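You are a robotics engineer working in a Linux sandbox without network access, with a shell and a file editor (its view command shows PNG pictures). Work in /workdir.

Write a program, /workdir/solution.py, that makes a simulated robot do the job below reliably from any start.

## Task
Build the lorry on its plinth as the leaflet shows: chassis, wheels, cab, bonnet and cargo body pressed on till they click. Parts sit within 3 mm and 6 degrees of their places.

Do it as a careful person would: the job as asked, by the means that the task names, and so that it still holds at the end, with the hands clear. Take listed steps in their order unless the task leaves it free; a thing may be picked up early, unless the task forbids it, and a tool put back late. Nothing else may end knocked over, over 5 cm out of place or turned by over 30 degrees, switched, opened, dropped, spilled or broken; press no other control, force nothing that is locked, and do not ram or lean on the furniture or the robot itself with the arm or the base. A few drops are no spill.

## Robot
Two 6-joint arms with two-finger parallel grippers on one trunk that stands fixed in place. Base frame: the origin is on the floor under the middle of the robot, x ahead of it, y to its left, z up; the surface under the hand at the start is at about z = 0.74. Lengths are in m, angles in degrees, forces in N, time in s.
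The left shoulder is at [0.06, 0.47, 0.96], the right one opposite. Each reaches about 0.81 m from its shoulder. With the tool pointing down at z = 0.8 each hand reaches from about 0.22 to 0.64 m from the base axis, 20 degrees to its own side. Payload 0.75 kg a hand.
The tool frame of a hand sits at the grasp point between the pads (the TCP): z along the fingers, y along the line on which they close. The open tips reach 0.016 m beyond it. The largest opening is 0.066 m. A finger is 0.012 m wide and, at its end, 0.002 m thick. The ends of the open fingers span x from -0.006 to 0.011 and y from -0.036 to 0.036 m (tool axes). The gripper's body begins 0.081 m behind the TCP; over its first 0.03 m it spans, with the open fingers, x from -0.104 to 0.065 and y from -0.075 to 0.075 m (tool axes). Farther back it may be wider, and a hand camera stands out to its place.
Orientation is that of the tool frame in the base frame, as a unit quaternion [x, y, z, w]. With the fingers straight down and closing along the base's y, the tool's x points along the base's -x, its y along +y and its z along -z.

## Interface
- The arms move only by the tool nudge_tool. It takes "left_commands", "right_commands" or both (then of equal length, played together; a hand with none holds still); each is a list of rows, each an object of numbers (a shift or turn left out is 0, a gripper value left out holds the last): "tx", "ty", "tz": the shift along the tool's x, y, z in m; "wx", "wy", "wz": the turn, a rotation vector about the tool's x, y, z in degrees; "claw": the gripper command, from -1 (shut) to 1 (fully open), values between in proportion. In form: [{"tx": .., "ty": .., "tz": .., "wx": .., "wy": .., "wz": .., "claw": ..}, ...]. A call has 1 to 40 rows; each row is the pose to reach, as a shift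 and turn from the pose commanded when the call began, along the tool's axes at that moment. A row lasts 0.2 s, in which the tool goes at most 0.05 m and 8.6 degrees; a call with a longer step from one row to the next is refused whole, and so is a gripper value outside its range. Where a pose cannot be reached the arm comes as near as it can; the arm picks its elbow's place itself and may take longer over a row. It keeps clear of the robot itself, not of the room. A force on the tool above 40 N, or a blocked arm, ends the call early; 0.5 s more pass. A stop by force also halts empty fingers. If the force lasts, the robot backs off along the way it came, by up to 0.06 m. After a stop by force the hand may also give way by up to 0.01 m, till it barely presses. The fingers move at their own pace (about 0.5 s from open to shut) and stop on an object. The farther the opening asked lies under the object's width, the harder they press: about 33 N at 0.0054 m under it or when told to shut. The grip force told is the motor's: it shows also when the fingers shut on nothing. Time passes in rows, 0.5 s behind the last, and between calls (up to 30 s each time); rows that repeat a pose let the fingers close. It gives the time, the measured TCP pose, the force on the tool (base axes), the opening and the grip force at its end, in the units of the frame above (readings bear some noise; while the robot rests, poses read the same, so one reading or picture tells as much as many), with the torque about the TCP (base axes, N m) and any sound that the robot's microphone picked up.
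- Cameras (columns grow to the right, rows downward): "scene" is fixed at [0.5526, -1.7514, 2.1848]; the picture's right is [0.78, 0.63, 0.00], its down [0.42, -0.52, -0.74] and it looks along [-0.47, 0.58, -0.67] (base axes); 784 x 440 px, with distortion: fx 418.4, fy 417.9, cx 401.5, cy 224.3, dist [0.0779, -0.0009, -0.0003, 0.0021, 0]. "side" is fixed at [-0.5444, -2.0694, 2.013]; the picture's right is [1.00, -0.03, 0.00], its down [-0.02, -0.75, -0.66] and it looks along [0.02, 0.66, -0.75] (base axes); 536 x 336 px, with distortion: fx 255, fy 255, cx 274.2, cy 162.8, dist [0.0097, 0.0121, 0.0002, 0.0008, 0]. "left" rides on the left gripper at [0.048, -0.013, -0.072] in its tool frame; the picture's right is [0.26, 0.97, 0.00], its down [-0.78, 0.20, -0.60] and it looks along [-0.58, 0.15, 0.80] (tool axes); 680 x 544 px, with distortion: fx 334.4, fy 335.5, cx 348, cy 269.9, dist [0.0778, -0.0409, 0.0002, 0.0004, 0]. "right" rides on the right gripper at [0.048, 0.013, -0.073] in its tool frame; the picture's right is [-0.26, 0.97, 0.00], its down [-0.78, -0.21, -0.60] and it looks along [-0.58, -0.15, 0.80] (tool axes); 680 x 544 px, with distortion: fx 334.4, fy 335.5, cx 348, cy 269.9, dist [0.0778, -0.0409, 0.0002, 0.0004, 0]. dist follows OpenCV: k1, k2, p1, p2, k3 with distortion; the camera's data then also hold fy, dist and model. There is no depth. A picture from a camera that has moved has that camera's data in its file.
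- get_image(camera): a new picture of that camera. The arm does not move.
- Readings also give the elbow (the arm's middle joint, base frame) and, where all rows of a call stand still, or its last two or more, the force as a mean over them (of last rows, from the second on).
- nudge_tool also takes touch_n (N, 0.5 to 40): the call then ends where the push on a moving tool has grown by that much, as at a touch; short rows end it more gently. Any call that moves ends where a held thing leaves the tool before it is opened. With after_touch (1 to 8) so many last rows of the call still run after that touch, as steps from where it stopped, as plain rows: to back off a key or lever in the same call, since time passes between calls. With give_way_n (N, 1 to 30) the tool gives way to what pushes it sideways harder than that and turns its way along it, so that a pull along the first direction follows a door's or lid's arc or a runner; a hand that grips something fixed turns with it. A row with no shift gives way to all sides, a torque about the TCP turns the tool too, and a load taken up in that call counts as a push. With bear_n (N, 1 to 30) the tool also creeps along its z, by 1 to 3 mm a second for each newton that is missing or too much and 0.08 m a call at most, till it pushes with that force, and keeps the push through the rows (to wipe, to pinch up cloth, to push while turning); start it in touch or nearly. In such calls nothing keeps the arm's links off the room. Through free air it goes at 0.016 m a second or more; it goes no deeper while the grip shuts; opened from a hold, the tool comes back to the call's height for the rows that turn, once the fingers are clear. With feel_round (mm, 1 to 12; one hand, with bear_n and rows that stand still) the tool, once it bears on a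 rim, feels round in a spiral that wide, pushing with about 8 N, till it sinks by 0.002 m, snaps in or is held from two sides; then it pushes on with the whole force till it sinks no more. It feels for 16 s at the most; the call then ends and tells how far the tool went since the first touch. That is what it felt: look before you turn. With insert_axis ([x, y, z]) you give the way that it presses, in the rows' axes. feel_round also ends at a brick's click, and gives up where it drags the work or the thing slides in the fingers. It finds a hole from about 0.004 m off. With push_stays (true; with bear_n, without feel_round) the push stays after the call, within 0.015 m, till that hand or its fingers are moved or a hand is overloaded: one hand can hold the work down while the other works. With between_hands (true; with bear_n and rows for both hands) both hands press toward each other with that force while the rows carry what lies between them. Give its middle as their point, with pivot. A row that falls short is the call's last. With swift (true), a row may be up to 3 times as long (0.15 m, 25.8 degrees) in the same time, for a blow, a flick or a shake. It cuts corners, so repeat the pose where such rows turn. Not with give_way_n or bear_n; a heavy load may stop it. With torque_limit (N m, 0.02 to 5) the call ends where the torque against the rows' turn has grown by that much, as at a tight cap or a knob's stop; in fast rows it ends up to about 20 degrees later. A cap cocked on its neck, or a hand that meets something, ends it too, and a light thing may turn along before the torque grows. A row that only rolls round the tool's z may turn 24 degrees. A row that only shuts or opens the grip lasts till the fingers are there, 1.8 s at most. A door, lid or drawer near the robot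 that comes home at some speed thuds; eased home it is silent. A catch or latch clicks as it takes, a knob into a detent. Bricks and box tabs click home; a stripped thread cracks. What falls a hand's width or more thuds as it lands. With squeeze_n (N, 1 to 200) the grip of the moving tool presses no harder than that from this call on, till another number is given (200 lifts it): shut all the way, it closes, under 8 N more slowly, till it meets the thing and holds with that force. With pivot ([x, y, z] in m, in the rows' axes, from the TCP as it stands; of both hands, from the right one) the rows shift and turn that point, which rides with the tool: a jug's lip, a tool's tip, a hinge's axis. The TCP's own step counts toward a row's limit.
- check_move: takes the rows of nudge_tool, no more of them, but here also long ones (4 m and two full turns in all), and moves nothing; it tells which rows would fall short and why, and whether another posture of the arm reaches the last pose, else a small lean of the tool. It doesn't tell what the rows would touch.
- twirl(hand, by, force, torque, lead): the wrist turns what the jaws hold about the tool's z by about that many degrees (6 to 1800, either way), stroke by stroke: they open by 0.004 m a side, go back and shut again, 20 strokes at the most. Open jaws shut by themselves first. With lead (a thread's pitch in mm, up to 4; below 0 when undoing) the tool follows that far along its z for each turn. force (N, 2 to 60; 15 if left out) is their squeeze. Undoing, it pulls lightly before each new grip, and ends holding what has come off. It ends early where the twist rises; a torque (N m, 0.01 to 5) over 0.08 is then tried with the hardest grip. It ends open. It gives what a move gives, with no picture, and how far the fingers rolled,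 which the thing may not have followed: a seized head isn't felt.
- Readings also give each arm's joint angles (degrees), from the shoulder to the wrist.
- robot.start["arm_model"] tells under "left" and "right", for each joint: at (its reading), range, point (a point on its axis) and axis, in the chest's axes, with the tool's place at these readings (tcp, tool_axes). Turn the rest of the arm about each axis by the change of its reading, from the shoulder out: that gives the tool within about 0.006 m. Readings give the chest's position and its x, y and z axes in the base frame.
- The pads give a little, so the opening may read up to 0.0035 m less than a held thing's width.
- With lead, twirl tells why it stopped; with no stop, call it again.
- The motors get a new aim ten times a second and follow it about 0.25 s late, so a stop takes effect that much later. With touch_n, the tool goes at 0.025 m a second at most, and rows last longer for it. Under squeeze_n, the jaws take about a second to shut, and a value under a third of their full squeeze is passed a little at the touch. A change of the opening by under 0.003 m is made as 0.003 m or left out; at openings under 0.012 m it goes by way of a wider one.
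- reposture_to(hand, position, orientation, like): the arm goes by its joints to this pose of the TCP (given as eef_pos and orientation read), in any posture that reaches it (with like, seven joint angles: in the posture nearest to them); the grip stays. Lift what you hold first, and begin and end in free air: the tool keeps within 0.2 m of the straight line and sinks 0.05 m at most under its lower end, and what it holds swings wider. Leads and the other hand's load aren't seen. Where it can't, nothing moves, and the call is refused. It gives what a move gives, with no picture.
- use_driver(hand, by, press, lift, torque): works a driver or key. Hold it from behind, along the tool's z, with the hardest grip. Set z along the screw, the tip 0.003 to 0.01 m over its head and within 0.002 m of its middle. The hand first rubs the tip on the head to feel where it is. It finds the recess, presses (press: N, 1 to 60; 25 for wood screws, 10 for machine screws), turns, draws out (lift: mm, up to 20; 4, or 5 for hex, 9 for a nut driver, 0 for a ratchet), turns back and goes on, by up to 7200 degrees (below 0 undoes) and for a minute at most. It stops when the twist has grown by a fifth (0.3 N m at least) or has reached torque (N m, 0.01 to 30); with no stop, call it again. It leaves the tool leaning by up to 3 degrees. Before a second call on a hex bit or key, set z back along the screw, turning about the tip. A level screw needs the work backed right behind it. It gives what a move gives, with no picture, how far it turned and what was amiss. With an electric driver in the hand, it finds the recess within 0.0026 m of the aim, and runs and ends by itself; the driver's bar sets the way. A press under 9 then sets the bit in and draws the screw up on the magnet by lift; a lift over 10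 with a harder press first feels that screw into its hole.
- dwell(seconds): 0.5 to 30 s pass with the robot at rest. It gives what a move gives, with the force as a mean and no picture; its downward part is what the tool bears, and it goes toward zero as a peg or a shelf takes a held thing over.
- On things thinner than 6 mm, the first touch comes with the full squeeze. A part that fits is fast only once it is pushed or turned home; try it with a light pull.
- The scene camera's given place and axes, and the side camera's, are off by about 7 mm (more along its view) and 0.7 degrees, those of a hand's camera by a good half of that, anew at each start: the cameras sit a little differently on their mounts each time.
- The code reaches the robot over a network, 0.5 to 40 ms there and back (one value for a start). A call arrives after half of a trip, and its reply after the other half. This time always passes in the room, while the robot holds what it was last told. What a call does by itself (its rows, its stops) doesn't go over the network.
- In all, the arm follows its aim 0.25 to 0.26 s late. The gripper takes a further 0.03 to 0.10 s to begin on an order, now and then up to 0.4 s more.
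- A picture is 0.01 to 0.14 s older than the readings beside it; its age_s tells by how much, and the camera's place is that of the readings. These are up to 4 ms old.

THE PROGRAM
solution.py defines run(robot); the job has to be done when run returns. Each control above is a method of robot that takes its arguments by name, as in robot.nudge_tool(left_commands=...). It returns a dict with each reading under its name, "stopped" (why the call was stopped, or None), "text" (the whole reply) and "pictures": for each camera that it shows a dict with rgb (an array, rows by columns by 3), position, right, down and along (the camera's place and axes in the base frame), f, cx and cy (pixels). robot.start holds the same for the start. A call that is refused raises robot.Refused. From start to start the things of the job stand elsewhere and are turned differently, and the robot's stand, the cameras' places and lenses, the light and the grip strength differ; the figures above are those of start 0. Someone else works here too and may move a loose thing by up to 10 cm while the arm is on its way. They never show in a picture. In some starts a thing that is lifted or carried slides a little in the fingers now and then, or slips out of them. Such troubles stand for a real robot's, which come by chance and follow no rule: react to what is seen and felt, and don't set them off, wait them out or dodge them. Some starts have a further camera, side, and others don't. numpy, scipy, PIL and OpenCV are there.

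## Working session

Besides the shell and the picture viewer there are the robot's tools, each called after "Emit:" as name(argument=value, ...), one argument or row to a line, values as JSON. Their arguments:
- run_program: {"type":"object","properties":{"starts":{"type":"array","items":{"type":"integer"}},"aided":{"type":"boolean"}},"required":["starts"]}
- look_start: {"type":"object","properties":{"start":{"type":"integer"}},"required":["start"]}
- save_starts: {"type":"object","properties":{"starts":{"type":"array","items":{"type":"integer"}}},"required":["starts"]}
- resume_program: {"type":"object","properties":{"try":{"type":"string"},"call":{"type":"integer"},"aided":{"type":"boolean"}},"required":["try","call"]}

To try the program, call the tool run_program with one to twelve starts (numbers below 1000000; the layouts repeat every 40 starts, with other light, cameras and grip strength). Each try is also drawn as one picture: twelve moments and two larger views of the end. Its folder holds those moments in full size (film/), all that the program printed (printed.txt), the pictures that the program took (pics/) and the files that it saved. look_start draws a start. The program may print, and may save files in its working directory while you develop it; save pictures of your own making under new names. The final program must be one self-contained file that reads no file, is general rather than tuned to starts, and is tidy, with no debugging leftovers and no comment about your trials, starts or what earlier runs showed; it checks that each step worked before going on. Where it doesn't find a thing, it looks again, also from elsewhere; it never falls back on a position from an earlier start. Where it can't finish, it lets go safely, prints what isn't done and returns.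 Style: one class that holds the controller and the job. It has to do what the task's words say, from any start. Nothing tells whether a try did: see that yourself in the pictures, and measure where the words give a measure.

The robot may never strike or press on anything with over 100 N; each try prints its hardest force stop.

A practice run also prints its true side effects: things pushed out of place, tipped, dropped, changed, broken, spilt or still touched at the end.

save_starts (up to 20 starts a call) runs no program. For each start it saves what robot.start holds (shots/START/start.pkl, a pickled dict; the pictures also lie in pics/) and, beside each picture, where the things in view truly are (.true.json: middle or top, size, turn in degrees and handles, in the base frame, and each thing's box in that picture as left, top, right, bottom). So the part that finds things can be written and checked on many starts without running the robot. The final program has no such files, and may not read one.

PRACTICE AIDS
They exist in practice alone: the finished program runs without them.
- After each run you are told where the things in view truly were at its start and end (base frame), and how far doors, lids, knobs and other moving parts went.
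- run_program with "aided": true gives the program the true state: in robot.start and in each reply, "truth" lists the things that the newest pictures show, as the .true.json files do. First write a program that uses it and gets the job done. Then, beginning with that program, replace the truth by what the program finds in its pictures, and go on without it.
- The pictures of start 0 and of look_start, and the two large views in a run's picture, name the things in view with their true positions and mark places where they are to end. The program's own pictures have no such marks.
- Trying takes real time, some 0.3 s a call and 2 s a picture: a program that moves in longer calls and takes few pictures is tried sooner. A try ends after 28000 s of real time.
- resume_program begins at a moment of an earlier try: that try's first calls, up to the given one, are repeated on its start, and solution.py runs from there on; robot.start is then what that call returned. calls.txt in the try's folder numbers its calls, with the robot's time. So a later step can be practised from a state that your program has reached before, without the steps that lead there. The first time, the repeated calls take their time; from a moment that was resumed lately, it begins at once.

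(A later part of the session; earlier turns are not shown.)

```bash
cd /workdir; cat src/b_parts.py src/d_arm.py
```

```text
# ---------------------------------------------------------------- the kit (millimetres; x to the lorry's rear, z up)

# Log brightness and two log colour ratios of each paint, and how much light and shade spread them.
PALETTE = dict(
    mat=(4.5, -0.33, -0.02, 0.45, 0.07, 0.08), wood=(5.1, 0.10, -0.31, 0.35, 0.06, 0.08),
    slate=(4.8, -0.04, 0.03, 0.4, 0.06, 0.07), brass=(4.2, 0.21, -1.05, 0.6, 0.12, 0.35),
    steel=(5.1, -0.02, -0.05, 0.6, 0.08, 0.1), black=(4.25, -0.045, 0.0, 0.45, 0.07, 0.08),
    hole=(3.5, -0.08, -0.06, 0.45, 0.15, 0.25), tan=(4.95, 0.16, -0.51, 0.45, 0.07, 0.1),
    floor=(4.35, 0.21, -0.56, 0.45, 0.07, 0.12), glass=(4.8, -0.2, 0.13, 0.45, 0.07, 0.12),
    red=(4.6, 0.83, -0.5, 0.45, 0.2, 0.16), grey=(5.0, -0.07, 0.02, 0.4, 0.06, 0.07),
    iron=(4.55, -0.08, 0.01, 0.45, 0.07, 0.08), leather=(4.3, 0.37, -0.46, 0.45, 0.1, 0.12),
    olive=(4.35, -0.085, -0.42, 0.45, 0.06, 0.12), blue=(4.5, -0.47, 0.68, 0.5, 0.12, 0.16),
    cream=(5.35, 0.02, -0.14, 0.35, 0.06, 0.08), amber=(4.85, 0.42, -0.73, 0.45, 0.2, 0.28),
    stand=(4.45, 0.16, -0.52, 0.5, 0.08, 0.13), tyre=(3.95, -0.02, -0.01, 0.45, 0.07, 0.08),
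    grille=(4.0, -0.05, -0.18, 0.55, 0.14, 0.2), finger=(3.8, 0.0, -0.02, 0.5, 0.07, 0.09))
PAINTS = list(PALETTE)
TONES, SPREADS = np.array(list(PALETTE.values()), np.float32).reshape(-1, 2, 3).transpose(1, 0, 2)


def span(half, middle=0.0):
    return middle - half, middle + half


def peg(at, radius, low, high, paint):
    return [rod('z', at, radius, low, high - 1.5, paint), rod('z', at, radius, high - 1.5, high, paint, radius - 0.8)]


def hole(at, radius, level):
    return rod('z', at, radius, level - 0.02, level + 0.02, 'hole')


def bevelled(a, b, top, bottom=0.01):
    """The outline of a rectangle with its upper and lower corners cut."""
    return [(a[0] + bottom, b[0]), (a[1] - bottom, b[0]), (a[1], b[0] + bottom), (a[1], b[1] - top),
            (a[1] - top, b[1]), (a[0] + top, b[1]), (a[0], b[1] - top), (a[0], b[0] + bottom)]


def mat_solids(side):
    """A parts mat with its wheel cradles and, on the right, the slotted holders."""
    solids = [prism('z', bevelled(span(165), span(165), 4.7, 4.7), 0, 8, 'mat')]
    for offset in (-1, 1):
        solids += [box(span(21, x), span(1.9, 128.2 * side + 11.7 * offset), (8, 25.4), 'stand') for x in CRADLES]
        solids += [box(span(2.8, x + 5.8 * offset), span(30, -18), (8, 16.7), 'stand') for x in HOLDERS if side < 0]
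    return solids


def furniture_solids():
    """From the left mat's middle: the table, the leaflet and the shirt at its back, and the wall at its side."""
    leaflet = prism('y', [(215, 0), (400, 0), (400, 275), (350, 275)], -1100, 325, 'cream')
    return ([box((-205, 450), (-1100, 325), (-30, 0), 'wood')], [leaflet, box((192, 400), (-50, 200), (0, 85), 'cream')],
            [box((-700, 450), (325, 600), (0, 900), 'cream')])


def kit_solids():
    kit = {}
    kit['plinth'] = [box(span(155), span(72), (0, 11.7), 'slate')]
    for x, radius in ((-34.8, 4.7), (40.4, 3.3)):
        kit['plinth'] += [rod('z', (x, 0), 10.7, 11.7, 16.3, 'brass', 8), rod('z', (x, 0), 7.9, 16.3, 48, 'brass')]
        kit['plinth'] += peg((x, 0), radius, 48, 57, 'steel')
    kit['chassis'] = [box((-138.4, 144), span(19.9), (14.2, 24), 'black'),
                      box((-144, -138.4), span(43.7), (14.8, 22.8), 'black'), hole((-33, 0), 5.2, 24), hole((42, 0), 3.7, 24)]
    for x in (-98.1, 87.4):
        kit['chassis'] += [prism('y', bevelled(span(7, x), span(7, 7.6), 3.5, 3.5), -30.3, 30.3, 'black'),
                           rod('y', (x, 7.6), 3.3, -44.2, 44.2, 'steel')]
    for x, y, radius in ((-130.3, 12, 2.8), (-130.3, -12, 2.8), (-106.2, 0, 3.3), (-82.1, 0, 2.3), (-47.9, 0, 3.3),
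                         (-11.9, 0, 2.3), (13.1, 12, 2.8), (13.1, -12, 2.8), (62.1, 0, 3.3), (122.2, 0, 2.3)):
        kit['chassis'].append(rod('z', (x, y), radius, 24, 32, 'black', radius - 0.4))
    kit['wheel'] = [rod('z', (0, 0), 25.9, -6.6, 6.6, 'tyre'), rod('z', (0, 0), 15.2, 9, 9.15, 'tan'), hole((0, 0), 4, -9.1)]
    kit['wheel'] += mirrored([rod('z', (0, 0), 25.9, 6.6, 9.1, 'tyre', 23)], 'z')
    kit['radiator'] = [prism('x', bevelled(span(22), (0, 44.2), 6.1), -6.1, 6.1, 'tan'), rod('z', (0, 0), 2.9, 44, 46.8, 'steel'),
                       box(span(6.12), span(18), (6.6, 37.3), 'grille')]
    kit['engine'] = [box(span(21.9), span(12.9), (0, 24.1), 'iron'), box((-20.1, 7.8), span(9), (24.1, 30.3), 'red'),
                     rod('z', (15.3, 0), 6, 24.1, 35, 'black')]
    kit['cab'] = [box(span(29.9), span(45.9), (0, 8.8), 'tan'), box((-20.9, 26.6), span(43.1), (1, 8.9), 'floor'),
                  box((-30, -20.9), span(46), (0.1, 43.9), 'tan'), box((26.6, 30), span(46), (0.1, 72), 'tan'),
                  box((-27.7, -23.3), span(42.3), (43, 43.92), 'floor'), box((26.58, 30.02), span(22), (50.1, 64.1), 'black'),
                  hole((-18.8, 0), 3.4, 8.9), hole((17, 0), 2.5, 8.9), rod('z', (-11.8, -20.9), 2.4, 8.9, 18, 'black')]
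    kit['cab'] += mirrored([box(span(29), (43.1, 46.05), (0.1, 35.9), 'tan'), box((18.3, 29.9), (38.1, 45.9), (0.1, 71.9), 'tan'),
                            rod('z', (23.6, 40.1), 2.4, 71.9, 79, 'tan'), rod('z', (11.8, 14.8), 2, 8.9, 17.5, 'floor'),
                            rod('z', (11.8, 26.8), 2, 8.9, 17.5, 'floor')])
    kit['bonnet'] = [prism('x', bevelled(span(23.4), (43.7, 50), 6.2), -28.3, 35.3, 'tan')]
    kit['bonnet'] += mirrored([box((-28.3, 35.3), (20.4, 23.4), (0, 43.7), 'tan'), box((-28.2, 35.2), (17, 20.4), (6, 43.7), 'tan'),
                               rod('x', (40, 27.7), 5.2, -21.9, -15, 'black', 3), rod('x', (40, 27.7), 5, -22.2, -21.9, 'steel')])
    for (x0, z0), (x1, z1) in (((-35, 12.2), (-23, 22.2)), ((-23, 22.2), (19.1, 22.2)), ((19.1, 22.2), (35.2, 7.1))):
        kit['bonnet'] += mirrored([prism('y', [(x0, z0), (x1, z1), (x1, z1 - 2.5), (x0, z0 - 2.5)], 23.4, 52.1, 'black')])
    kit['steering'] = [rod('z', (0, 0), 7.45, 0, 3, 'black'), rod('z', (0, 0), 7.45, 3, 5, 'black', 4.9),
                       rod('z', (0, 0), 4.9, 5, 33.5, 'black'), rod('z', (0, 0), 4, 33.5, 36.1, 'black')]
    rim = rod('y', (9.65, 37), 1.9, 0, 0, 'black')[0]
    kit['steering'] += [(rim @ turn(Z, angle), rim @ turn(Z, angle + 22.5), 'black') for angle in np.arange(0, 360, 22.5)]
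    kit['seat'] = [box(span(12), span(12.7), (0, 9.7), 'black'), prism('y', bevelled(span(12), (9.7, 15.5), 2), -13, 13, 'leather'),
                   prism('y', bevelled((5.1, 12), (13, 44), 1.9), -12.2, 12.2, 'leather')]
    kit['windscreen'] = [box(span(2), span(42), (0, 38), 'tan')] + mirrored([box(span(2.02), (1.7, 37.9), (15, 35.1), 'glass')])
    kit['roof'] = [prism('x', [(-46, 0), (46, 0), (46, 8.2), (42.3, 11.6), (15.1, 13.6), (-15.1, 13.6), (-42.3, 11.6), (-46, 8.2)],
                         -29, 29, 'cream')] + [box((-28.2, -22.2), span(2.9, y), (12.6, 16), 'amber') for y in (-13, 0, 13)]
    kit['tank'] = [box(span(8.6), span(18.9), (0, 10), 'black'), prism('y', bevelled(span(9.9), (9.4, 31), 3.7, 3.7), -28, 28, 'grey')]
    kit['tank'] += mirrored([prism('y', bevelled(span(10.1), (9.2, 31.2), 3.8, 3.8), 15.5, 18.6, 'black')])
    kit['cargo'] = [box(span(60), span(49.9), (12.3, 15.9), 'olive'), box((-60.01, -56.1), span(50.01), (12.3, 48), 'olive'),
                    box(span(48), span(20), (0, 12.3), 'olive')] + peg((20, 0), 3.4, 15.9, 29.2, 'steel')
    kit['cargo'] += mirrored([box(span(59.9), (46.4, 50), (12.3, 40.1), 'olive'), box((49, 51.9), (42.2, 46.4), (15.9, 40), 'olive'),
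                              box((56.7, 59.8), (42.2, 46.4), (15.9, 40), 'olive')] + peg((-35, 22), 3.6, 15.9, 26.1, 'olive'))
    kit['drum'] = [rod('z', (0, 0), 13.8, 0.05, 42.6, 'blue'), rod('z', (0, 0), 14.6, 0, 1.4, 'blue')]
    kit['tailgate'] = [box(span(2), span(46), (0, 26), 'olive')] + mirrored([box(span(2.02), (27.9, 38.2), (17.4, 23.4), 'red')])
    return kit


CRADLES, HOLDERS = (-118.1, -28), (98.3, 140.3)
ROUND = ('wheel', 'steering', 'drum')
REVERSIBLE = ('radiator', 'windscreen', 'tank', 'tailgate')
# The steps that end with a click, each with the point on its part where a fingertip can press it home.
CLICKS = {0: (3, 0, 24), 7: (0, 0, 8.9), 8: (3, 0, 50), 15: (0, 0, 15.9), **dict.fromkeys((1, 2, 3, 4), (0, 0, 9.1))}

# The leaflet's steps: part, its place on the plinth, its turn about x there, and the depth to which it engages.
STEPS = [('chassis', (-1.7, 0, 33.8), 0, 9),
         ('wheel', (-99.8, 41.1, 41.4), -90, 12.2), ('wheel', (85.7, 41.1, 41.4), -90, 12.2),
         ('wheel', (-99.8, -41.1, 41.4), 90, 12.2), ('wheel', (85.7, -41.1, 41.4), 90, 12.2),
         ('radiator', (-132, 0, 57.8), 0, 8), ('engine', (-95.9, 0, 57.8), 0, 8), ('cab', (-30.7, 0, 57.8), 0, 8),
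         ('bonnet', (-96.8, 0, 51.8), 0, 50), ('steering', (-42.5, -20.9, 66.7), 0, 9),
         ('seat', (-18.9, -20.8, 66.7), 0, 9), ('seat', (-18.9, 20.8, 66.7), 0, 9), ('windscreen', (-56.2, 0, 91.8), 0, 10),
         ('roof', (-30.2, 0, 129.8), 0, 7), ('tank', (11.4, 0, 57.8), 0, 8), ('cargo', (85.4, 0, 57.8), 0, 8),
         ('drum', (50.4, 22, 73.7), 0, 10), ('drum', (50.4, -22, 73.7), 0, 10), ('wheel', (105.4, 0, 82.8), 0, 13),
         ('tailgate', (139.7, 0, 73.7), 0, 24)]
CARRIERS = [-1] + [0] * 8 + [7] * 5 + [0] * 2 + [15] * 4
ON_RIGHT_MAT = (3, 4, 12, 13, 15, 16, 17, 18, 19)
FINDING_ORDER = (1, 2, 3, 4, 12, 19, 0, 7, 8, 15, 13, 18, 16, 17, 14, 6, 5, 10, 11, 9)
# The steps whose parts come in a cradle or holder: the place on the mat and the turn about x.
STANDS = {1: ((-118.1, 128.2, 34), -90), 2: ((-28, 128.2, 34), -90), 3: ((-118.1, -128.2, 34), 90),
          4: ((-28, -128.2, 34), 90), 12: ((140.3, -18, 8), 0), 19: ((98.3, -18, 8), 0)}

# Where each part can be pinched: the point between the fingertips, the closing axis, the width and a cost.
PINCHES = dict(
    chassis=[((x, 0, 18), Y, 39.8, abs(x + 4) / 20) for x in (-24, -4, 16)],
    wheel=[((0, 0, 0), Y, 51.8, 0), ((0, 0, 2), Y, 51.8, 0.5), ((0, 17, 0), Z, 18.2, 3)],
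    radiator=[((0, 0, 30), X, 12.2, 0), ((0, 0, 28), Y, 44, 0.3), ((0, 0, 12), X, 12.2, 1), ((0, 0, 12), Y, 44, 1.3)],
    engine=[((0, 0, 15), Y, 25.8, 0), ((0, 0, 15), X, 43.8, 0.3)],
    cab=[((0, 0, 35), X, 60, 0), ((-25.5, 0, 34), X, 9.1, 0.6), ((28.3, 0, 62), X, 3.4, 1.5)]
    + [((0, y, 34), X, 60, 2) for y in (-32, 32)] + [((x, y, 29), Y, 3, 1.5) for x in (-2, 8) for y in (-44.5, 44.5)]
    + [((x, y, 18), Z, 35.9, 2.5) for x in (-11, -3) for y in (-45, 45)],
    bonnet=[((4, 0, 35), Y, 46.8, 0)] + [((x, 0, 46.8), Z, 6.3, 3) for x in (-21, 28)],
    steering=[((0, 0, 35.5), Y, 23.2, 0), ((0, 0, 20), Y, 9.8, 1), ((0, 0, 12), Y, 9.8, 1.5)],
    seat=[((7.5, 0, 38), Y, 24.4, 0), ((5.5, 0, 39), Y, 24.4, 0.4), ((0, 0, 9), Y, 26, 0.5),
          ((8.5, 0, 33), X, 6.9, 0.5), ((0, 0, 7), X, 24, 0.5)],
    windscreen=[((0, y, 29), X, 4, abs(y) / 40) for y in (-24, 0, 24)]
    + [((x, y, 19), Z, 38, 1) for x in (-2.3, 2.3) for y in (-16, 16)],
    roof=[((0, y, 6.5), X, 58, abs(y) / 30) for y in (-20, 0, 20)],
    tank=[((x, 0, 21), Y, 56, abs(x) / 10) for x in (-3, 0, 3)] + [((0, 0, 21), X, 19.8, 0)],
    cargo=[((-58, y, 37), X, 3.9, 0.2 + abs(y) / 40) for y in (-20, 0, 20)] + [((0, 0, 5), Y, 40, 2)]
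    + [((x, y, 29), Y, 3.6, abs(x) / 40) for x in (-25, 0, 25) for y in (-48.2, 48.2)],
    drum=[((0, 0, 30), Y, 28, 0), ((0, 0, 21), Y, 28, 0.3), ((0, 0, 11), Y, 28, 1), ((0, 6, 21.3), Z, 42.6, 2)],
    tailgate=[((0, y, 19), X, 4, abs(y) / 40) for y in (-20, 0, 20)]
    + [((x, y, 13), Z, 26, 1) for x in (-2.3, 2.3) for y in (-18, 18)])


# ---------------------------------------------------------------- the arm (side 1 is the left one; degrees)

TABLE = 0.74
UPPER_ARM, FOREARM, HAND, CRANK = 0.30594, 0.3, 0.1997, 11.31
JOINT_LOW, JOINT_HIGH = np.array([-100, -95, 22, -140, 9, -170]), np.array([120, 68, 165, 140, 122, 170])
JOINT_ZERO = np.array([0, 0.09, -0.11, 0, 0.04, -0.06])
FULL_OPENING = 0.066
PINCH_POINT = np.array([0.0036, 0, 0.012])
TIP_CORNERS = np.array([[x, y, 0.0157] for x in (-0.0014, 0.0086) for y in (-0.002, 0.002)])
# How far each joint gives under load, in degrees per N m.
COMPLIANCE = np.array([0.39, 0.145, 0.18, 0.8, 0.32, 4.5])
# The share of its aim's lead that a joint makes up in one call while it sticks.
CREEPING = np.array([0.045, 0.025, 0.08, 0.06, 0.06, 0.06])


def about(axis, degrees):
    """Turns about a unit axis by any array of angles."""
    K, angles = np.cross(np.eye(3), axis), np.radians(degrees)[..., None, None]
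    return np.eye(3) + np.sin(angles) * K + (1 - np.cos(angles)) * (K @ K)


def forward(side, q):
    """The tool pose for one or many sets of joint angles, with each joint's axis and a point on it."""
    q = np.asarray(q, float)
    waist = about(Z, -side * q[..., 0])
    fore = waist @ about(Y, q[..., 1] + q[..., 2])
    rolled = fore @ about(Z, -side * q[..., 3])
    tool = np.tile(np.eye(4), q.shape[:-1] + (1, 1))
    tool[..., :3, :3] = rolled @ about(Y, q[..., 4]) @ about(Z, -side * q[..., 5])
    shoulder = np.zeros(q.shape[:-1] + (3,)) + [0.06, 0.47 * side, 0.96]
    elbow = shoulder + (waist @ about(Y, q[..., 1] + CRANK))[..., 2] * UPPER_ARM
    wrist = elbow + fore[..., 2] * FOREARM
    tool[..., :3, 3] = wrist + tool[..., :3, 2] * HAND
    axes = [-side * waist[..., 2], waist[..., 1], waist[..., 1], -side * fore[..., 2], rolled[..., 1], -side * tool[..., :3, 2]]
    return Record(tool=tool, axes=np.stack(axes, -2), points=np.stack([shoulder, shoulder, elbow, wrist, wrist, wrist], -2))


def joints_for(side, T):
    """Joint angles for one or many tool poses; out of reach, the elbow comes out straight."""
    wrist = T[..., :3, 3] - T[..., :3, 2] * HAND - [0.06, 0.47 * side, 0.96]
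    cosine = ((wrist ** 2).sum(-1) - UPPER_ARM ** 2 - FOREARM ** 2) / (2 * UPPER_ARM * FOREARM)
    bend = np.arccos(np.clip(cosine, -1, 1))
    waist = np.degrees(np.arctan2(wrist[..., 1], wrist[..., 0]))
    lift = np.degrees(np.arctan2(np.hypot(wrist[..., 0], wrist[..., 1]), wrist[..., 2])
                      - np.arctan2(FOREARM * np.sin(bend), UPPER_ARM + FOREARM * np.cos(bend)))
    M = np.swapaxes(about(Z, waist) @ about(Y, lift + np.degrees(bend)), -1, -2) @ T[..., :3, :3]
    roll, pitch, spin = np.degrees([np.arctan2(M[..., 1, 2], M[..., 0, 2]), np.arccos(np.clip(M[..., 2, 2], -1, 1)),
                                    np.arctan2(M[..., 2, 1], -M[..., 2, 0])])
    return np.stack([-side * waist, lift - CRANK, np.degrees(bend) + CRANK, -side * roll, pitch, -side * spin], -1)


def point_rates(side, q, point):
    """How far a point in the tool's axes moves, and how far the tool turns, for a degree of each joint."""
    chain = forward(side, q)
    return np.radians(np.c_[np.cross(chain.axes, apply(chain.tool, point) - chain.points), chain.axes].T)


def fused(side, T, angles):
    """The joint angles that best fit a rounded tool pose and rounded joint readings."""
    q = joints_for(side, T)
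    rates = point_rates(side, q, np.zeros(3)) * np.repeat([1000, 50], 3)[:, None]
    return q + np.linalg.solve(rates.T @ rates + np.eye(6), np.clip(angles - q, -0.3, 0.3))


def joint_room(q):
    return np.minimum(q - JOINT_LOW, JOINT_HIGH - q).min(-1)


def gravity_load(side, q):
    """The weight of the arm as a torque on each joint, per unit of the tool's reach."""
    chain = forward(side, q)
    masses = np.stack([chain.points[..., 2, :], chain.points[..., 3, :], chain.tool[..., :3, 3]], -2)
    carried = np.array([[0, 0, 0], [1.5, 1.2, 0.6], [0, 1.2, 0.6], [0, 0, 3], [0, 0, 3], [0, 0, 0]])
    levers = carried @ masses - carried.sum(1)[:, None] * chain.points
    return (np.cross(levers, -Z) * chain.axes).sum(-1)


def give(side, q, force, point):
    """How far the joints give when a point in the tool's axes pushes with a force."""
    chain = forward(side, q)
    levers = (chain.tool @ np.r_[point, 1])[..., None, :3] - chain.points
    return (np.cross(levers, force) * chain.axes).sum(-1) * COMPLIANCE


def downward_turns():
    """Tool orientations of all spins that lean by up to 50 degrees from straight down."""
    leans = [turn(Z, heading) @ turn(Y, 180 - lean) for lean in range(0, 51, 10) for heading in range(0, 360, 20 if lean else 360)]
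    return (np.array(leans)[:, None] @ about(Z, np.arange(0, 360, 22.5))).reshape(-1, 3, 3)


def offering_poses():
    """Tool poses in the air between the arms, in which one hand may hold a part out to the other."""
    turns = [Rotation.align_vectors([way], [Z])[0].as_matrix() for way in DIRECTIONS[DIRECTIONS[:, 2] < 0.2]]
    turns = (np.array(turns)[:, None] @ about(Z, np.arange(0, 360, 22.5))).reshape(-1, 3, 3)
    places = [(x, y, z) for x in (0.3, 0.36, 0.42) for y in (-0.12, -0.06, 0, 0.08, 0.18) for z in (0.86, 0.92, 0.98)]
    return pose(np.array(places)[:, None], turns).reshape(-1, 4, 4)


def shortlist(tools, costs, count):
    """The indices of the cheapest few tool poses that differ clearly from each other."""
    kept, left = [], np.argsort(costs)[:np.isfinite(costs).sum()]
    while len(left) and len(kept) < count:
        kept.append(left[0])
        left = left[np.linalg.norm((tools[left] - tools[left[0]]) * [1, 1, 1, 50], axis=(1, 2)) > 0.5]
    return np.array(kept, int)


def opening_for(width, play):
    return float(np.clip(width + 2 * play, 0.013, FULL_OPENING))


def camera_mount(side):
    u, _, v = np.linalg.svd(np.array([[0.257 * side, 0.9665, 0], [-0.775, 0.206 * side, -0.597], [-0.577, 0.153 * side, 0.802]]).T)
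    return pose((0.0477, -0.0125 * side, -0.0725), u @ v)


def finger_solids():
    """One finger, with y counted outward from its tip's inner face."""
    cuts = [((-1.4, 8.6), (-0.1, 1.9), 15.7), ((-19.1, 17.9), (5, 23.3), -32), ((-26, 24.5), (6.5, 26), -41),
            ((-27, 27.5), (7, 26.5), -48), ((-24, 23), (7.5, 26.5), -55), ((-24, 23), (7.5, 26.5), -78)]
    rings = [box(x, y, (z, z), 'finger')[0] for x, y, z in cuts]
    return [(a, b, 'finger') for a, b in zip(rings, rings[1:])]


def hand_solids():
    """Rail, motor, housing, camera and wrist."""
    return [box((-27, 25), span(78), (-101, -77), 'finger'), box((-40, 20), span(22), (-135, -101), 'finger'),
            box((-112, -40), span(23), (-138, -95), 'finger'), box((36, 68), span(26), (-93, -77), 'finger'),
            box((50, 68), span(26), (-77, -62), 'finger'), box(span(38), span(38), (-215, -135), 'finger')]


def skin(solids, spacing):
    """Points all over the faces of four-sided solids, in metres."""
    points = []
    for a, b, _ in solids:
        sizes = [max(np.linalg.norm(r[j] - r[0]) for r in (a, b)) for j in (1, 3)] + [np.linalg.norm(b[0] - a[0])]
        grid = np.stack(np.meshgrid(*[np.linspace(0, 1, int(size / spacing) + 2) for size in sizes]), -1).reshape(-1, 3)
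        u, v, w = grid[(grid % 1 == 0).any(1)].T[..., None]
        low, high = (r[0] + u * (r[1] - r[0]) + v * (r[3] - r[0]) for r in (a, b))
        points.append(low + w * (high - low))
    points = np.vstack(points) / 1000
    return points[cKDTree(points).indices]


def clearance(items, poses, points, radii, limit):
    """For balls that take each of many poses, the least gap to the (shape, pose) items, up to limit."""
    least, count = np.full(len(poses), limit), -(-len(points) // 40)
    picks = np.resize(np.arange(len(points)), (count, min(40, len(points))))
    points, radii = points[picks], np.broadcast_to(radii, len(points))[picks]
    middles = (points.min(1) + points.max(1)) / 2
    reaches = (np.linalg.norm(points - middles[:, None], axis=2) + radii).max(1)[:, None] + limit
    for form, T in items:
        relative = inverse(T) @ poses
        local = middles @ np.swapaxes(relative[:, :3, :3], 1, 2) + relative[:, None, :3, 3]
        k, group = np.nonzero(((local + reaches > form.low) & (local - reaches < form.high)).all(2) & (least[:, None] > -0.01))
        if not len(k):
            continue
        local = (points[group] @ np.swapaxes(relative[k, :3, :3], 1, 2) + relative[k, None, :3, 3]).reshape(-1, 3)
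        k, radius = np.repeat(k, picks.shape[1]), radii[group].ravel()
        near = ((local > form.low - limit - radii.max()) & (local < form.high + limit + radii.max())).all(1)
        k, radius, local = k[near], radius[near], local[near]
        for planes, low, high in zip(form.planes, form.lows, form.highs) if len(k) else ():
            near = ((local > low - limit - radius.max()) & (local < high + limit + radius.max())).all(1)
            np.minimum.at(least, k[near], (local[near] @ planes[:, :3].T - planes[:, 3]).max(1) - radius[near])
    return least


def sights_along(along, distance):
    """Ways to look at a point, each a direction, a distance and a cost, that come near the one that is wanted."""
    along = unit(along)
    leaning = [turn(axis, lean) @ along for axis in (X, Y, X + Y, X - Y) for lean in (-30, -15, 15, 30)]
    return [(direction, distance * scale, (1 - direction @ along) * 2500 + abs(scale - 1) * 300)
            for direction in leaning + [along] for scale in (1, 0.8, 1.25, 1.6)]
```

```bash
cd /workdir; cat src/e_state.py src/f_find.py
```

```text
# ---------------------------------------------------------------- the controller and the job

# How far an arm may be off: its joints' zeros, their sag, its camera's seat, and its joints in the present posture.
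CALIBRATION = np.radians([1.5, 1, 1, 2.5, 2, 2.5] + [0.01, 0.5, 0.5, 0.3, 0.3, 0.01] + [0.17] * 3 + [0.4] * 3 + [0.12] * 6)
VIEW_NOISE = np.array([0.0003] * 3 + [0.001] * 3)
# How a part slips in the fingers, a slab slides and a part tumbles: millimetres and degrees.
SLIP, SLIDE, TUMBLE = np.array([[[4, 0.4, 4], [2, 16, 2]], [[10, 10, 0.1], [0.02, 0.02, 3]], [[3, 3, 3], [8, 8, 8]]])
GOOD_FIT = 0.45
WIDE_FIT = ((20, (10, 6, 4)), (9, (3, 2)), (4, (1.4, 1)))
WIDEST_FIT = ((32, (18, 12, 8)),) + WIDE_FIT
FINE_FIT = ((10, (5, 3, 2)), (4, (1.4, 1)))
# Views of the left mat, mirrored for the right one: offset, direction, distance and the wrist's spin.
MAT_VIEWS = [((0, 0, 0), (0.4, 0, -1), 0.44, 0), ((0, 0, 0), (0.3, -0.4, -1), 0.38, 100), ((0, 0.02, 0), (0.35, 0.2, -1), 0.38, -100),
             ((0.07, 0.05, 0), (0.35, 0, -1), 0.29, 0), ((-0.07, 0.04, 0), (-0.1, 0, -1), 0.29, 0),
             ((0, -0.23, 0), (0.35, -0.55, -1), 0.38, 40)]
LARGE = 0.09
# Rounds of a search by colours: how many points of a part count, how many poses are kept and how far they are varied.
SIFTINGS = [(30, 120, 0.12), (60, 60, 0.06), (60, 30, 0.03), (150, 16, 0.015), (150, 12, 0.008)]
HOVER, LIFT, PICK_PLAY, DROP_PLAY = 0.045, 0.03, 0.005, 0.0
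REGRASP_COST, HANDOVER_COST, EASY_MEETING, AWKWARD = 7, 3, 4, 5
# Views of one spot: direction, mirrored for the right arm, and the wrist's spin.
SPOT_VIEWS = [((0.35, 0, -1), 0), ((0.2, -0.6, -1), 100), ((-0.1, 0.45, -1), -100)]
CLICK_FORCES, BRACE_FORCES, SQUEEZE = (8, 14, 19, 24, 28, 32, 32), (8, 16, 22, 25), 17
PARK = np.array([0, -22, 118, 0, 80, 0.0])


class LorryBuilder:
    """Finds the parts with the hand cameras, and fits them one by one in the leaflet's order."""

    def __init__(self, robot):
        self.robot = robot
        self.forms = {kind: shape(solids) for kind, solids in kit_solids().items()}
        self.forms.update(blade=shape(finger_solids()[:1]), knuckle=shape(finger_solids()[1:], 0.1),
                          hand=shape(hand_solids(), 9),
                          forearm=shape([box(span(45), span(45), (0, 300), 'finger')], 9))
        for name, side in (('left', 1), ('right', -1)):
            self.forms.update({name + ' mat': shape(mat_solids(side)), name + ' stands': shape(mat_solids(side)[1:], 9)})
        self.platform = shape([box((-400, 180), span(600), (600, 840), 'finger')], 9), np.eye(4)
        self.furniture = [(shape(solids, 9), pose((0.34, 0.32, TABLE))) for solids in furniture_solids()]
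        self.table = self.furniture[0]
        self.finger_skin = np.vstack([skin(finger_solids()[:1], 3.5), skin(finger_solids()[1:], 10)])
        self.hand_skin = skin(hand_solids(), 14)
        self.hand_corners = (points := self.hand_balls(0.01)[0])[ConvexHull(points).vertices]
        for kind in PINCHES:
            form = self.forms[kind]
            form.aspects, form.rests, form.grasps = aspects(form), rests(form, kind in ROUND), self.grasps(kind)
        self.covariance = np.diag(np.tile(CALIBRATION, 2) ** 2)
        self.pokes = downward_turns()
        self.bodies, self.mats, self.parts, self.plinth = [], [], [], None
        self.snaps, self.pops, self.random = 0, 0, np.random.default_rng(0)
        self.scatter = np.vstack([np.zeros(3), self.random.normal(size=(400, 3))])
        self.arms = self.left, self.right = [
            Record(name=name, side=side, slot=slot, calibration=np.zeros(24), mount=camera_mount(side), command=None,
                   lag=np.array([[-0.15, -1.5, -0.45, -0.1, -0.3, -0.2], [0.15, -0.05, 0.4, 0.1, 0.2, 0.2]]),
                   q=PARK, parent=None, claw=1.0, held=None, grip=0.0, adrift=True)
            for name, side, slot in (('left', 1, 0), ('right', -1, 24))]
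        for arm in self.arms:
            tools = offering_poses()
            costs = self.awkwardness(arm, tools, 0 * Z) + 8 * (tools[:, 2, 3] - tools[0, 2, 3])
            arm.offers = tools[costs < 6], costs[costs < 6]
        self.read(robot.start)

    # ------------------------------------------------------------ what is known: arms, cameras and bodies

    def read(self, reply):
        self.reply = reply
        for sound in re.findall(r'heard:.*', reply['text']):
            self.snaps += sound.count('snap') + sound.count('click')
            self.pops += sound.count('pop')
        for arm in self.arms:
            turned = Rotation.from_quat(reply[arm.name + '_orientation']).as_matrix()
            arm.reading = pose(reply[arm.name + '_eef_pos'], turned)
            q = fused(arm.side, arm.reading, np.delete(reply[arm.name + '_joint angles'], 2) - JOINT_ZERO)
            self.fade(arm, np.linalg.norm(q - arm.q))
            arm.q, arm.width, arm.force = q, reply[arm.name + '_gripper_width'], np.array(reply[arm.name + '_force'])

    def fade(self, arm, degrees):
        """Forgets an arm's error in its last posture as it moves away from that."""
        k, kept = arm.slot + np.arange(18, 24), np.exp(-degrees / 60)
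        arm.calibration[18:] *= kept
        self.covariance[k] *= kept
        self.covariance[:, k] *= kept
        self.covariance[k, k] += (1 - kept ** 2) * CALIBRATION[18:] ** 2

    @staticmethod
    def fail(reason):
        raise RuntimeError(reason)

    def other(self, arm):
        return self.right if arm is self.left else self.left

    def misreading(self, arm, q):
        zero, sag, _, present = np.degrees(arm.calibration).reshape(4, 6)
        return zero + sag * gravity_load(arm.side, q) + present

    def tool(self, arm, q=None):
        """Where the tool truly is at a reading."""
        q = arm.q if q is None else q
        return forward(arm.side, q + self.misreading(arm, q)).tool

    def joints(self, arm, T):
        """The reading at which the tool truly is at T."""
        q = joints_for(arm.side, T)
        return q - self.misreading(arm, q)

    def add_body(self, kind):
        body = Record(kind=kind, form=self.forms[kind], slot=len(self.covariance), parent=None, T=np.eye(4),
                      found=False, hidden=False, sure=False, fitted=False, clicked=False, score=0.0, seen=0, shunned=0.0, home=None)
        self.covariance = block_diag(self.covariance, np.eye(6))
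        self.bodies.append(body)
        return body

    def doubt(self, body, millimetres, degrees):
        """Restarts a body's uncertainty, in its parent's axes."""
        k = slice(body.slot, body.slot + 6)
        self.covariance[k], self.covariance[:, k] = 0, 0
        self.covariance[k, k] = np.diag(np.r_[np.ones(3) * millimetres / 1000, np.radians(np.ones(3) * degrees)] ** 2)

    def shake(self, body, millimetres, degrees):
        """Adds to a body's uncertainty."""
        k = np.arange(6) + body.slot
        self.covariance[k, k] += np.r_[np.ones(3) * millimetres / 1000, np.radians(np.ones(3) * degrees)] ** 2

    def where(self, thing):
        """The pose of a body, or of an arm's tool."""
        if not hasattr(thing, 'form'):
            return self.tool(thing)
        return thing.T if thing.parent is None else self.where(thing.parent) @ thing.T

    def rides(self, thing, carrier):
        return thing is not None and (thing is carrier or self.rides(thing.parent, carrier))

    def middle(self, body):
        return apply(self.where(body), centre(body.form))

    def attach(self, body, parent):
        """Lets a body ride on an arm, on another body or on nothing from now on."""
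        T = self.where(body)
        body.parent, body.T = parent, np.eye(4)
        body.T = inverse(self.where(body)) @ T
        for arm in self.arms:
            arm.held = body if arm is parent else None if arm.held is body else arm.held

    def items(self, but=()):
        return [(b.form, self.where(b)) for b in self.bodies if b.found and not any(b is other for other in but)]

    def correct(self, change):
        for arm in self.arms:
            arm.calibration += change[arm.slot:arm.slot + 24]
        for body in self.bodies:
            pivot = pose(apply(body.T, centre(body.form)))
            body.T = pivot @ step(change[body.slot:body.slot + 6]) @ inverse(pivot) @ body.T

    # ------------------------------------------------------------ looking

    def look(self, arms):
        """A view from each of the arms, once they are at rest."""
        self.read(self.robot.dwell(seconds=0.5))
        views = list(map(develop, [self.robot.get_image(camera=arm.name)['pictures'][arm.name] for arm in arms]))
        for arm, view in zip(arms, views):
            view.arm, view.q, view.opening, view.other = arm, arm.q, arm.width, self.limbs(self.other(arm))
            view.error, view.noise, view.camera = np.zeros(6), VIEW_NOISE, None
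            fingers = np.median(view.tones[-100:-40, np.r_[10:60, -60:-10]], (0, 1))
            view.cast[1:] = (fingers - TONES[PAINTS.index('finger')])[1:]
        return views

    def camera(self, view):
        if view.camera is not None:
            return view.camera
        return self.tool(view.arm, view.q) @ step(view.error) @ view.arm.mount @ step(view.arm.calibration[12:18])

    def fingers(self, T, opening):
        return [(self.forms[name], T @ pose(Y * flip * opening / 2, np.diag([1, flip, 1])))
                for flip in (1, -1) for name in ('blade', 'knuckle')]

    def scene(self, view, column=0, size=0):
        """All that a view shows, in the camera's axes, and (with size) how it moves there as the state changes."""
        arm, to_camera = view.arm, inverse(self.camera(view))
        tool = inverse(arm.mount @ step(arm.calibration[12:18]))
        items = self.fingers(tool, view.opening) + [(form, to_camera @ T) for form, T in view.other + [self.table]]
        owners = [arm, None, arm] + [None] * (len(items) - 3)
        for body in self.bodies:
            if body.found and not body.hidden:
                items.append((body.form, tool @ body.T if body.parent is arm else to_camera @ self.where(body)))
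                owners.append(body)
        if not size:
            return items, owners
        on_hand = np.zeros((6, size))
        on_hand[:, arm.slot + 12:arm.slot + 18] = -np.eye(6)
        in_room = on_hand - adjoint(to_camera) @ self.arm_rates(arm, view.q, size)
        in_room[:, column:column + 6] = -adjoint(tool)
        rates = []
        for owner, (_, T) in zip(owners, items):
            rates.append(on_hand if self.rides(owner, arm) else in_room)
            while owner is not None and owner is not arm:
                own = np.zeros((6, size))
                if hasattr(owner, 'form'):
                    T = T @ inverse(owner.T)
                    own[:, owner.slot:owner.slot + 6] = adjoint(T @ pose(apply(owner.T, centre(owner.form))))
                else:
                    own = adjoint(to_camera) @ self.arm_rates(owner, owner.q, size)
                rates[-1], owner = rates[-1] + own, owner.parent
        return items, owners, rates

    def arm_rates(self, arm, q, size):
        chain, rates = forward(arm.side, q + self.misreading(arm, q)), np.zeros((6, size))
        twists = np.c_[np.cross(chain.points, chain.axes), chain.axes].T
        rates[:, arm.slot:arm.slot + 24] = np.c_[twists, twists * gravity_load(arm.side, q), np.zeros((6, 6)), twists]
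        return rates

    def balance(self, view):
        """Takes the picture's exposure and colour cast from the surfaces that should show in it."""
        uv = pixel_grid((0, 0), view.size, 16)
        paint = cast(self.scene(view)[0], np.zeros(3), sight(view, uv)).paint
        known = np.isin(paint, [PAINTS.index(name) for name in ('mat', 'slate', 'olive', 'tan')]) & usable(view, uv)
        if known.sum() > 30:
            view.cast = np.median(sample(view.tones, uv[known]) - TONES[paint[known]], 0)

    def edge_terms(self, views, reach, only):
        """For each view and thing in it: its edge points' candidates, and how they move with the state."""
        terms, first = [], len(self.covariance)
        for k, view in enumerate(views):
            items, owners, rates = self.scene(view, first + 6 * k, first + 6 * len(views))
            chosen = [i for i, owner in enumerate(owners) if owner is not None and (only is None or self.rides(owner, only))]
            edges = outline(view, items, chosen, 3.0)
            if len(edges.uv):
                offsets, merits = edge_candidates(view, edges, reach)
                motion = edge_rates(view, edges)
                terms += [Record(owner=owners[i], offsets=offsets[m], merits=merits[m], motion=motion[m], rates=rates[i])
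                          for i, m in ((i, edges.item == i) for i in chosen) if m.any()]
        return terms

    def adjust(self, views, schedule=FINE_FIT, only=None):
        """Fits the arms' calibration and all poses, or only one body's pose, to the edges in the views."""
        first = len(self.covariance)
        prior = block_diag(self.covariance, *[np.diag(view.noise ** 2) for view in views])
        moved = np.concatenate([np.zeros(first)] + [view.error for view in views])
        free = np.arange(len(prior)) if only is None else only.slot + np.arange(6)
        information = np.linalg.inv(prior[np.ix_(free, free)])
        for reach, blurs in schedule:
            for view in views if only is None else ():
                self.balance(view)
            terms, change = self.edge_terms(views, reach, only), np.zeros(len(prior))
            for blur in np.repeat(blurs, 3):
                matrix, pull = information.copy(), -information @ moved[free]
                for term in terms:
                    aim, term.trust = assign(term.offsets, term.merits, term.motion @ (term.rates @ change), blur)
                    weights = term.trust * np.clip(term.trust.mean() * 6 - 1.2, 0.02, 1) / blur ** 2 / (1 + len(aim) / 80)
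                    rates, weighted = term.rates[:, free], term.motion.T * weights
                    matrix += rates.T @ (weighted @ term.motion @ rates)
                    pull += rates.T @ (weighted @ aim)
                change[free] = np.linalg.solve(matrix, pull)
            self.correct(change)
            moved += change
            for view, error in zip(views, moved[first:].reshape(-1, 6)):
                view.error = error.copy()
        if only is None:
            self.covariance = np.linalg.inv(matrix)[:first, :first]
        for body in self.bodies if only is None else [only]:
            trust = np.concatenate([np.zeros(0)] + [term.trust for term in terms if self.rides(term.owner, body)])
            kept = 0 if only else max(1 - len(trust) / 100, 0)
            body.seen, body.score = len(trust), kept * body.score + (1 - kept) * trust.sum() / (len(trust) + 1)

    def search(self, body, views):
        """Fits a body from other poses near its own, and keeps one that is clearly better."""
        held = any(body is arm.held for arm in self.arms)
< truncated lines 269-297 >
...  # ------------------------------------------------------------ finding things

    def match_slab(self, view, body, paint, around, radius):
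        """The place near a point where a flat rectangular body covers the most of its colour in a view."""
        cell, half = 0.005, np.linalg.norm(body.form.high[:2]) + 0.005
        count, inner = 2 * int((half + radius) / cell) + 1, 2 * int(half / cell) + 1
        ground = (pixel_grid((0, 0), (count, count), 1) - count // 2) * cell + around[:2]
        points = apply(inverse(self.camera(view)), np.c_[ground, np.full(len(ground), TABLE + 0.01)])
        uv = pixels(view, points)
        seen = sample(view.tones, uv.reshape(count, count, 2)).reshape(-1, 3)
        hit = cast(self.scene(view)[0][:4], np.zeros(3), unit(points))
        chroma = np.linalg.norm((seen - view.cast - TONES[PAINTS.index(paint)])[:, 1:], axis=1)
        votes = np.clip((0.16 - chroma) * 20, -1, 1) * (usable(view, uv) & (hit.item < 0) & (points[:, 2] > 0.05))
        best = None
        for yaw in np.arange(-12, 13, 1.5):
            local = np.abs((pixel_grid((0, 0), (inner, inner), 1) - inner // 2) * cell @ turn(Z, yaw)[:2, :2])
            beyond = (local - body.form.high[:2]).max(1)
            template = np.where(beyond < 0, 0.3 + (beyond > -0.025), -1.0 * (beyond < 0.02))
            scores = cv2.matchTemplate(np.float32(votes).reshape(count, -1), np.float32(template).reshape(inner, -1), cv2.TM_CCORR)
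            _, score, _, at = cv2.minMaxLoc(scores)
            if best is None or score > best[0]:
                best = score, pose(np.r_[around[:2] + (np.array(at) - len(scores) // 2) * cell, TABLE], turn(Z, yaw))
        return best[1]

    def refit(self, views, schedule):
        """Calibrates the views' arms afresh on the mats and the plinth."""
        cameras = [self.camera(view) for view in views]
        for view, camera in zip(views, cameras):
            k = slice(view.arm.slot, view.arm.slot + 24)
            view.arm.calibration[:], self.covariance[k], self.covariance[:, k] = 0, 0, 0
            self.covariance[k, k] = np.diag(CALIBRATION ** 2)
            view.error = gap(self.tool(view.arm, view.q), camera @ inverse(view.arm.mount))
        for body in self.bodies:
            self.doubt(body, (40, 40, 0.1), (0.02, 0.02, 5))
        self.adjust(views, schedule)

    def find_mat(self, arm):
        """Looks at an arm's mat from several sides, which also shows how far the arm's readings are off."""
        mat, views, mirror = self.add_body(arm.name + ' mat'), [], np.array([1, arm.side, 1])
        target = np.array([0.44, 0.06 + 0.28 * arm.side, TABLE])
        for offset, along, distance, turned in MAT_VIEWS:
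            if not self.face(arm, target + offset * mirror, sights_along(along * mirror, distance), turned):
                raise RuntimeError('no place to look from')
            view, = self.look([arm])
            place = self.match_slab(view, mat, 'mat', target, 0.16 if not views else 0.07 if len(views) < 3 else 0.02)
            if not views:
                mat.T, mat.found = place, True
            tool = self.tool(arm, view.q)
            view.error = gap(tool, mat.T @ inverse(place) @ tool) * (len(views) < 3)
            views.append(view)
            if len(views) <= 3:
                self.refit(views, WIDEST_FIT)
            target = mat.T[:3, 3]
            for _, T in self.furniture if arm is self.left else ():
                T[:2, 3] = target[:2]
        self.refit(views, WIDE_FIT)
        self.mats.append(mat)
        self.park(arm)
        return views

    def survey(self):
        """Finds the mats and the plinth; returns the views."""
        for arm in self.arms:
            self.park(arm)
        views = self.find_mat(self.left)
        self.mats[0].found = False
        views += self.find_mat(self.right)
        self.mats[0].found = True
        self.plinth = self.add_body('plinth')
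        between = (self.mats[0].T + self.mats[1].T)[:3, 3] / 2
        self.plinth.T, self.plinth.found = self.match_slab(views[len(MAT_VIEWS) - 1], self.plinth, 'slate', between, 0.05), True
        self.refit(views, WIDEST_FIT)
        self.plinth.sure = True
        return views

    def ground(self, places):
        """The height of the table, mat or plinth at each of many places."""
        height = np.full(len(places), TABLE)
        for slab in self.mats + [self.plinth]:
            over = (np.abs((places[:, :2] - slab.T[:2, 3]) @ slab.T[:2, :2]) < slab.form.high[:2]).all(1)
            height[over] = TABLE + slab.form.highs[0, 2]
        return height

    def mask(self, view, body=None):
        """Notes where a view shows bare backdrop, or strikes one more body out of that."""
        rays = sight(view, pixel_grid((0, 0), view.size, 2))
        items, owners = self.scene(view)
        if body:
            view.open &= cast([item for item, owner in zip(items, owners) if owner is body], np.zeros(3), rays).item < 0
            return
        hit = cast(items + [(form, inverse(self.camera(view)) @ T) for form, T in self.furniture[1:]], np.zeros(3), rays)
        fixed = [self.table[0]] + [body.form for body in self.mats + [self.plinth]]
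        view.open = np.isin(hit.item, [k for k, ((form, _), owner) in enumerate(zip(items, owners))
                                       if any(form is other for other in fixed) or getattr(owner, 'fitted', False)])
        view.backdrop = np.maximum(plausibility(view, hit.paint, 1.7) + 0.8, -2.6)

    def guesses(self, body, looks, places, askew):
        """The likeliest ways in which a part lies at one of the places, flat or askew on top of other things."""
        form, random, count = body.form, np.random.default_rng(0), 12000 * (1 + askew)
        turns, heights = map(np.array, zip(*form.rests))
        leans = int(form.size < LARGE and not askew)

        def poses(g):
            """Rows of x, y, yaw, rest, whether it leans on a slab's edge, height and two tilts, as middles and turns."""
            rest, arm = g[:, 3].astype(int), 0.3 * form.size * g[:, 4:5]
            levels = np.array([self.ground(g[:, :2] + arm * way) for way in ((0, 1), (0, -1), (-1, 0), (1, 0))])
            tilts = (levels[::2] - levels[1::2]).T * 2 / form.size + g[:, 6:]
            turned = Rotation.from_rotvec(np.c_[tilts, np.zeros(len(g))]).as_matrix() @ about(Z, g[:, 2]) @ turns[rest]
            return np.c_[g[:, :2], levels.mean(0) + heights[rest] + np.abs(g[:, 5])], turned

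        points = np.c_[places, self.ground(places) + 0.012 + 0.03 * askew]
        hints = [sample(cv2.blur(maps.max(0), (5, 5)), pixels(view, apply(inverse(camera), points))[:, None] / 2)
                 for view, maps, camera in looks]
        odds = np.mean(hints, 0).ravel() ** 2 + 1e-4
        spread = np.r_[form.size, form.size, 110, 0, 0, askew * np.array([0.08, 1.5, 1.5])]
        g = np.c_[places[random.choice(len(places), count, p=odds / odds.sum())], random.uniform(0, 360, count),
                  random.integers(0, len(turns), count), random.integers(0, 1 + leans, count),
                  random.normal(size=(count, 3)) * askew * [0.05, 0.2, 0.2]]
        for detail, keep, jitter in SIFTINGS[:2] * askew + SIFTINGS + [(150, 5 + 3 * leans, 0)]:
            middles, turned = poses(g)
            merits = sum(support(*look, form, middles, turned, detail) for look in looks) * (1 + 0.12 * (g[:, 3] == 0))
            order = np.argsort(-merits)
            g = g[order[distinct(body.kind, form.size, middles[order], turned[order], keep)]]
            if jitter:
                g = np.vstack([g, np.c_[g[:, :4], leans - g[:, 4], g[:, 5:]]]
                              + [g + random.normal(size=g.shape) * spread * jitter for _ in range(30)])
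        return [pose(middle, R) @ pose(-centre(form)) for middle, R in zip(*poses(g))]

    def rate(self, body, looks, T, askew):
        """Fits a part from a guessed pose, and rates the result by its colours and edges."""
        body.parent, body.T, body.found, large = None, T, True, body.form.size > LARGE
        self.doubt(body, *(((6, 6, 0.1), (0.05, 0.05, 6)) if large and not askew else ((4, 4, 2 + 2 * askew), (5, 5, 8))))
        self.adjust([look[0] for look in looks], WIDE_FIT if large or askew else FINE_FIT, only=body)
        colours = sum(coverage(view, maps, body.form, inverse(camera) @ body.T) for view, maps, camera in looks) / 12
        rating = max(colours, 0) * min(body.score / 0.55, 1) + (body.score - 0.3) * body.seen
        return Record(rating=rating * (1 + 0.02 * body.T[2, 2] - 0.05 * askew), colours=colours, score=body.score,
                      seen=body.seen, T=body.T)

    def identify(self, body, views, places=None, poses=(), askew=False):
        """Finds how a part lies, at one of the places or near some poses; returns the ratings of all distinct ways."""
        form, looks = body.form, [(view, evidence(view, body.form), self.camera(view)) for view in views]
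        fits = [self.rate(body, looks, T, askew) for T in poses]
        for loosely in range(1 + askew) if places is not None else ():
            fits += [self.rate(body, looks, T, loosely) for T in self.guesses(body, looks, places, loosely)]
        if places is not None:
            best = max(fits, key=lambda fit: fit.rating).T
            middle, variants = apply(best, centre(form)), best[:3, :3] @ QUARTER_TURNS
            restful = (variants[:, 2] @ np.array([R[2] for R, _ in form.rests]).T).max(1)
            variants = variants[restful >= min(0.85, restful.max() - 0.1)]
            colours = sum(support(*look, form, np.tile(middle, (len(variants), 1)), variants) for look in looks)
            likely = [k for k in np.argsort(-colours) if colours[k] > 0.6 * colours.max() or variants[k, 2, 2] > 0.85]
            turns = np.concatenate([[best[:3, :3]], variants[likely]])
            for k in distinct(body.kind, form.size, np.zeros((len(turns), 3)), turns, 8)[1:]:
                fits.append(self.rate(body, looks, pose(middle, turns[k]) @ pose(-centre(form)), askew))
        fits.sort(key=lambda fit: -fit.rating)
        poses = np.array([fit.T @ pose(centre(form)) for fit in fits])
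        body.T, body.score, body.seen = fits[0].T, fits[0].score, fits[0].seen
        self.doubt(body, (2, 2, 1.5), (3, 3, 4))
        return [fits[k] for k in distinct(body.kind, form.size, poses[:, :3, 3], poses[:, :3, :3], 4)]

    def places(self, around, radius):
        """Points on the table near a place."""
        grid = pixel_grid(around[:2] - radius, around[:2] + radius, 0.004)
        return grid[np.abs(grid[:, 0] - self.table[1][0, 3]) < 0.195]

    def judge(self, body, fits, margin):
        """Keeps a part as found if its best fit is good, and as sure if no other comes near."""
        body.found = fits[0].score > 0.35 and fits[0].colours > 0
        body.sure = body.found and (len(fits) == 1 or fits[1].rating < margin * fits[0].rating)

    def find_parts(self, views):
        """Finds the parts of the leaflet's steps on and around the mats, the large ones first."""
        self.parts = [self.add_body(kind) for kind, *_ in STEPS]
        for view in views:
            self.mask(view)
        for index in FINDING_ORDER:
            body, side = self.parts[index], int(index in ON_RIGHT_MAT)
            mat, own = self.mats[side], [view for view in views if view.arm is self.arms[side]]
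            if index in STANDS:
                place, angle = STANDS[index]
                fits = self.identify(body, own, poses=[mat.T @ pose(np.array(place) / 1000, turn(X, angle))])
            else:
                fits = self.identify(body, own, self.places(mat.T[:3, 3], 0.26))
            self.judge(body, fits, 0.88)
            body.sure &= body.kind != 'drum' or body.T[2, 2] > 0.9
            for view in views:
                self.mask(view, body)

    def free_arm(self, spot):
        """The nearer empty hand, opened, with the other one out of its way."""
        arm = self.left if spot[1] > 0 else self.right
        arm = self.other(arm) if arm.held else arm
        self.park(self.other(arm))
        self.open_to(arm, FULL_OPENING)
        return arm

    def look_round(self, spot, distance):
        """Views of a spot from three sides."""
        arm, views = self.free_arm(spot), []
        for along, turned in SPOT_VIEWS:
            if self.face(arm, spot, sights_along(np.array(along) * [1, arm.side, 1], distance), turned):
                views += self.observe([arm], WIDE_FIT)
                self.mask(views[-1])
        return views or self.fail('no place to look from')

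    def check_ends(self, body, views):
        """Turns a drum's pose end for end unless its dark hole shows in the bottom rather than in the top."""
        arm, votes, circle = self.free_arm(self.middle(body)), 0, about(Z, np.arange(0, 360, 30)) @ X
        sights = [way for sign in (1, -1) for way in sights_along(sign * 0.9 * body.T[:3, 2] - Z, 0.15)]
        if abs(body.T[2, 2]) < 0.8 and self.face(arm, self.middle(body), sights):
            views = views + self.observe([arm])
        for view in views:
            T = inverse(self.camera(view)) @ body.T
            for level, sign in ((0, 1), (body.form.high[2], -1)):
                points = apply(T, np.vstack([circle * 0.002, circle * 0.007]) + Z * level)
                facing, uv = sign * unit(points[0]) @ T[:3, 2], pixels(view, points)
                free = cast(self.scene(view)[0], np.zeros(3), unit(points)).t > np.linalg.norm(points, axis=1) - 0.002
                if facing > 0.25 and free.all() and usable(view, uv).all():
                    middle, rim = np.median(sample(view.tones, uv)[:, 0].reshape(2, -1), 1)
                    votes += sign * facing * (rim - middle - 0.12)
        self.note(f'ends {votes:.2f}')
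        if votes < 0:
            body.T = body.T @ pose(Z * body.form.high[2], turn(X, 180))

    def locate(self, body):
        """Looks for a part where it was last, then all over the table, and makes sure of it from close by."""
        self.attach(body, None)
        last = np.r_[self.middle(body)[:2], TABLE + 0.02]
        for spot, radius in [(last, 0.14)] + [(slab.T[:3, 3], 0.28) for slab in self.mats + [self.plinth]]:
            if not body.found:
                views = self.look_round(spot, 0.2 + 0.7 * radius)
                self.judge(body, self.identify(body, views, self.places(spot, radius), [body.T], True), 0)
            if body.found:
                spot, body.hidden = self.middle(body), True
                try:
                    views = self.look_round(spot, 0.13 + 0.6 * body.form.size)
                finally:
                    body.hidden = False
                self.judge(body, self.identify(body, views, self.places(spot, 0.02), [body.T], True), np.inf)
            if body.sure:
                return self.check_ends(body, views) if body.kind == 'drum' else None
        self.fail('the ' + body.kind + ' is nowhere to be seen')
```

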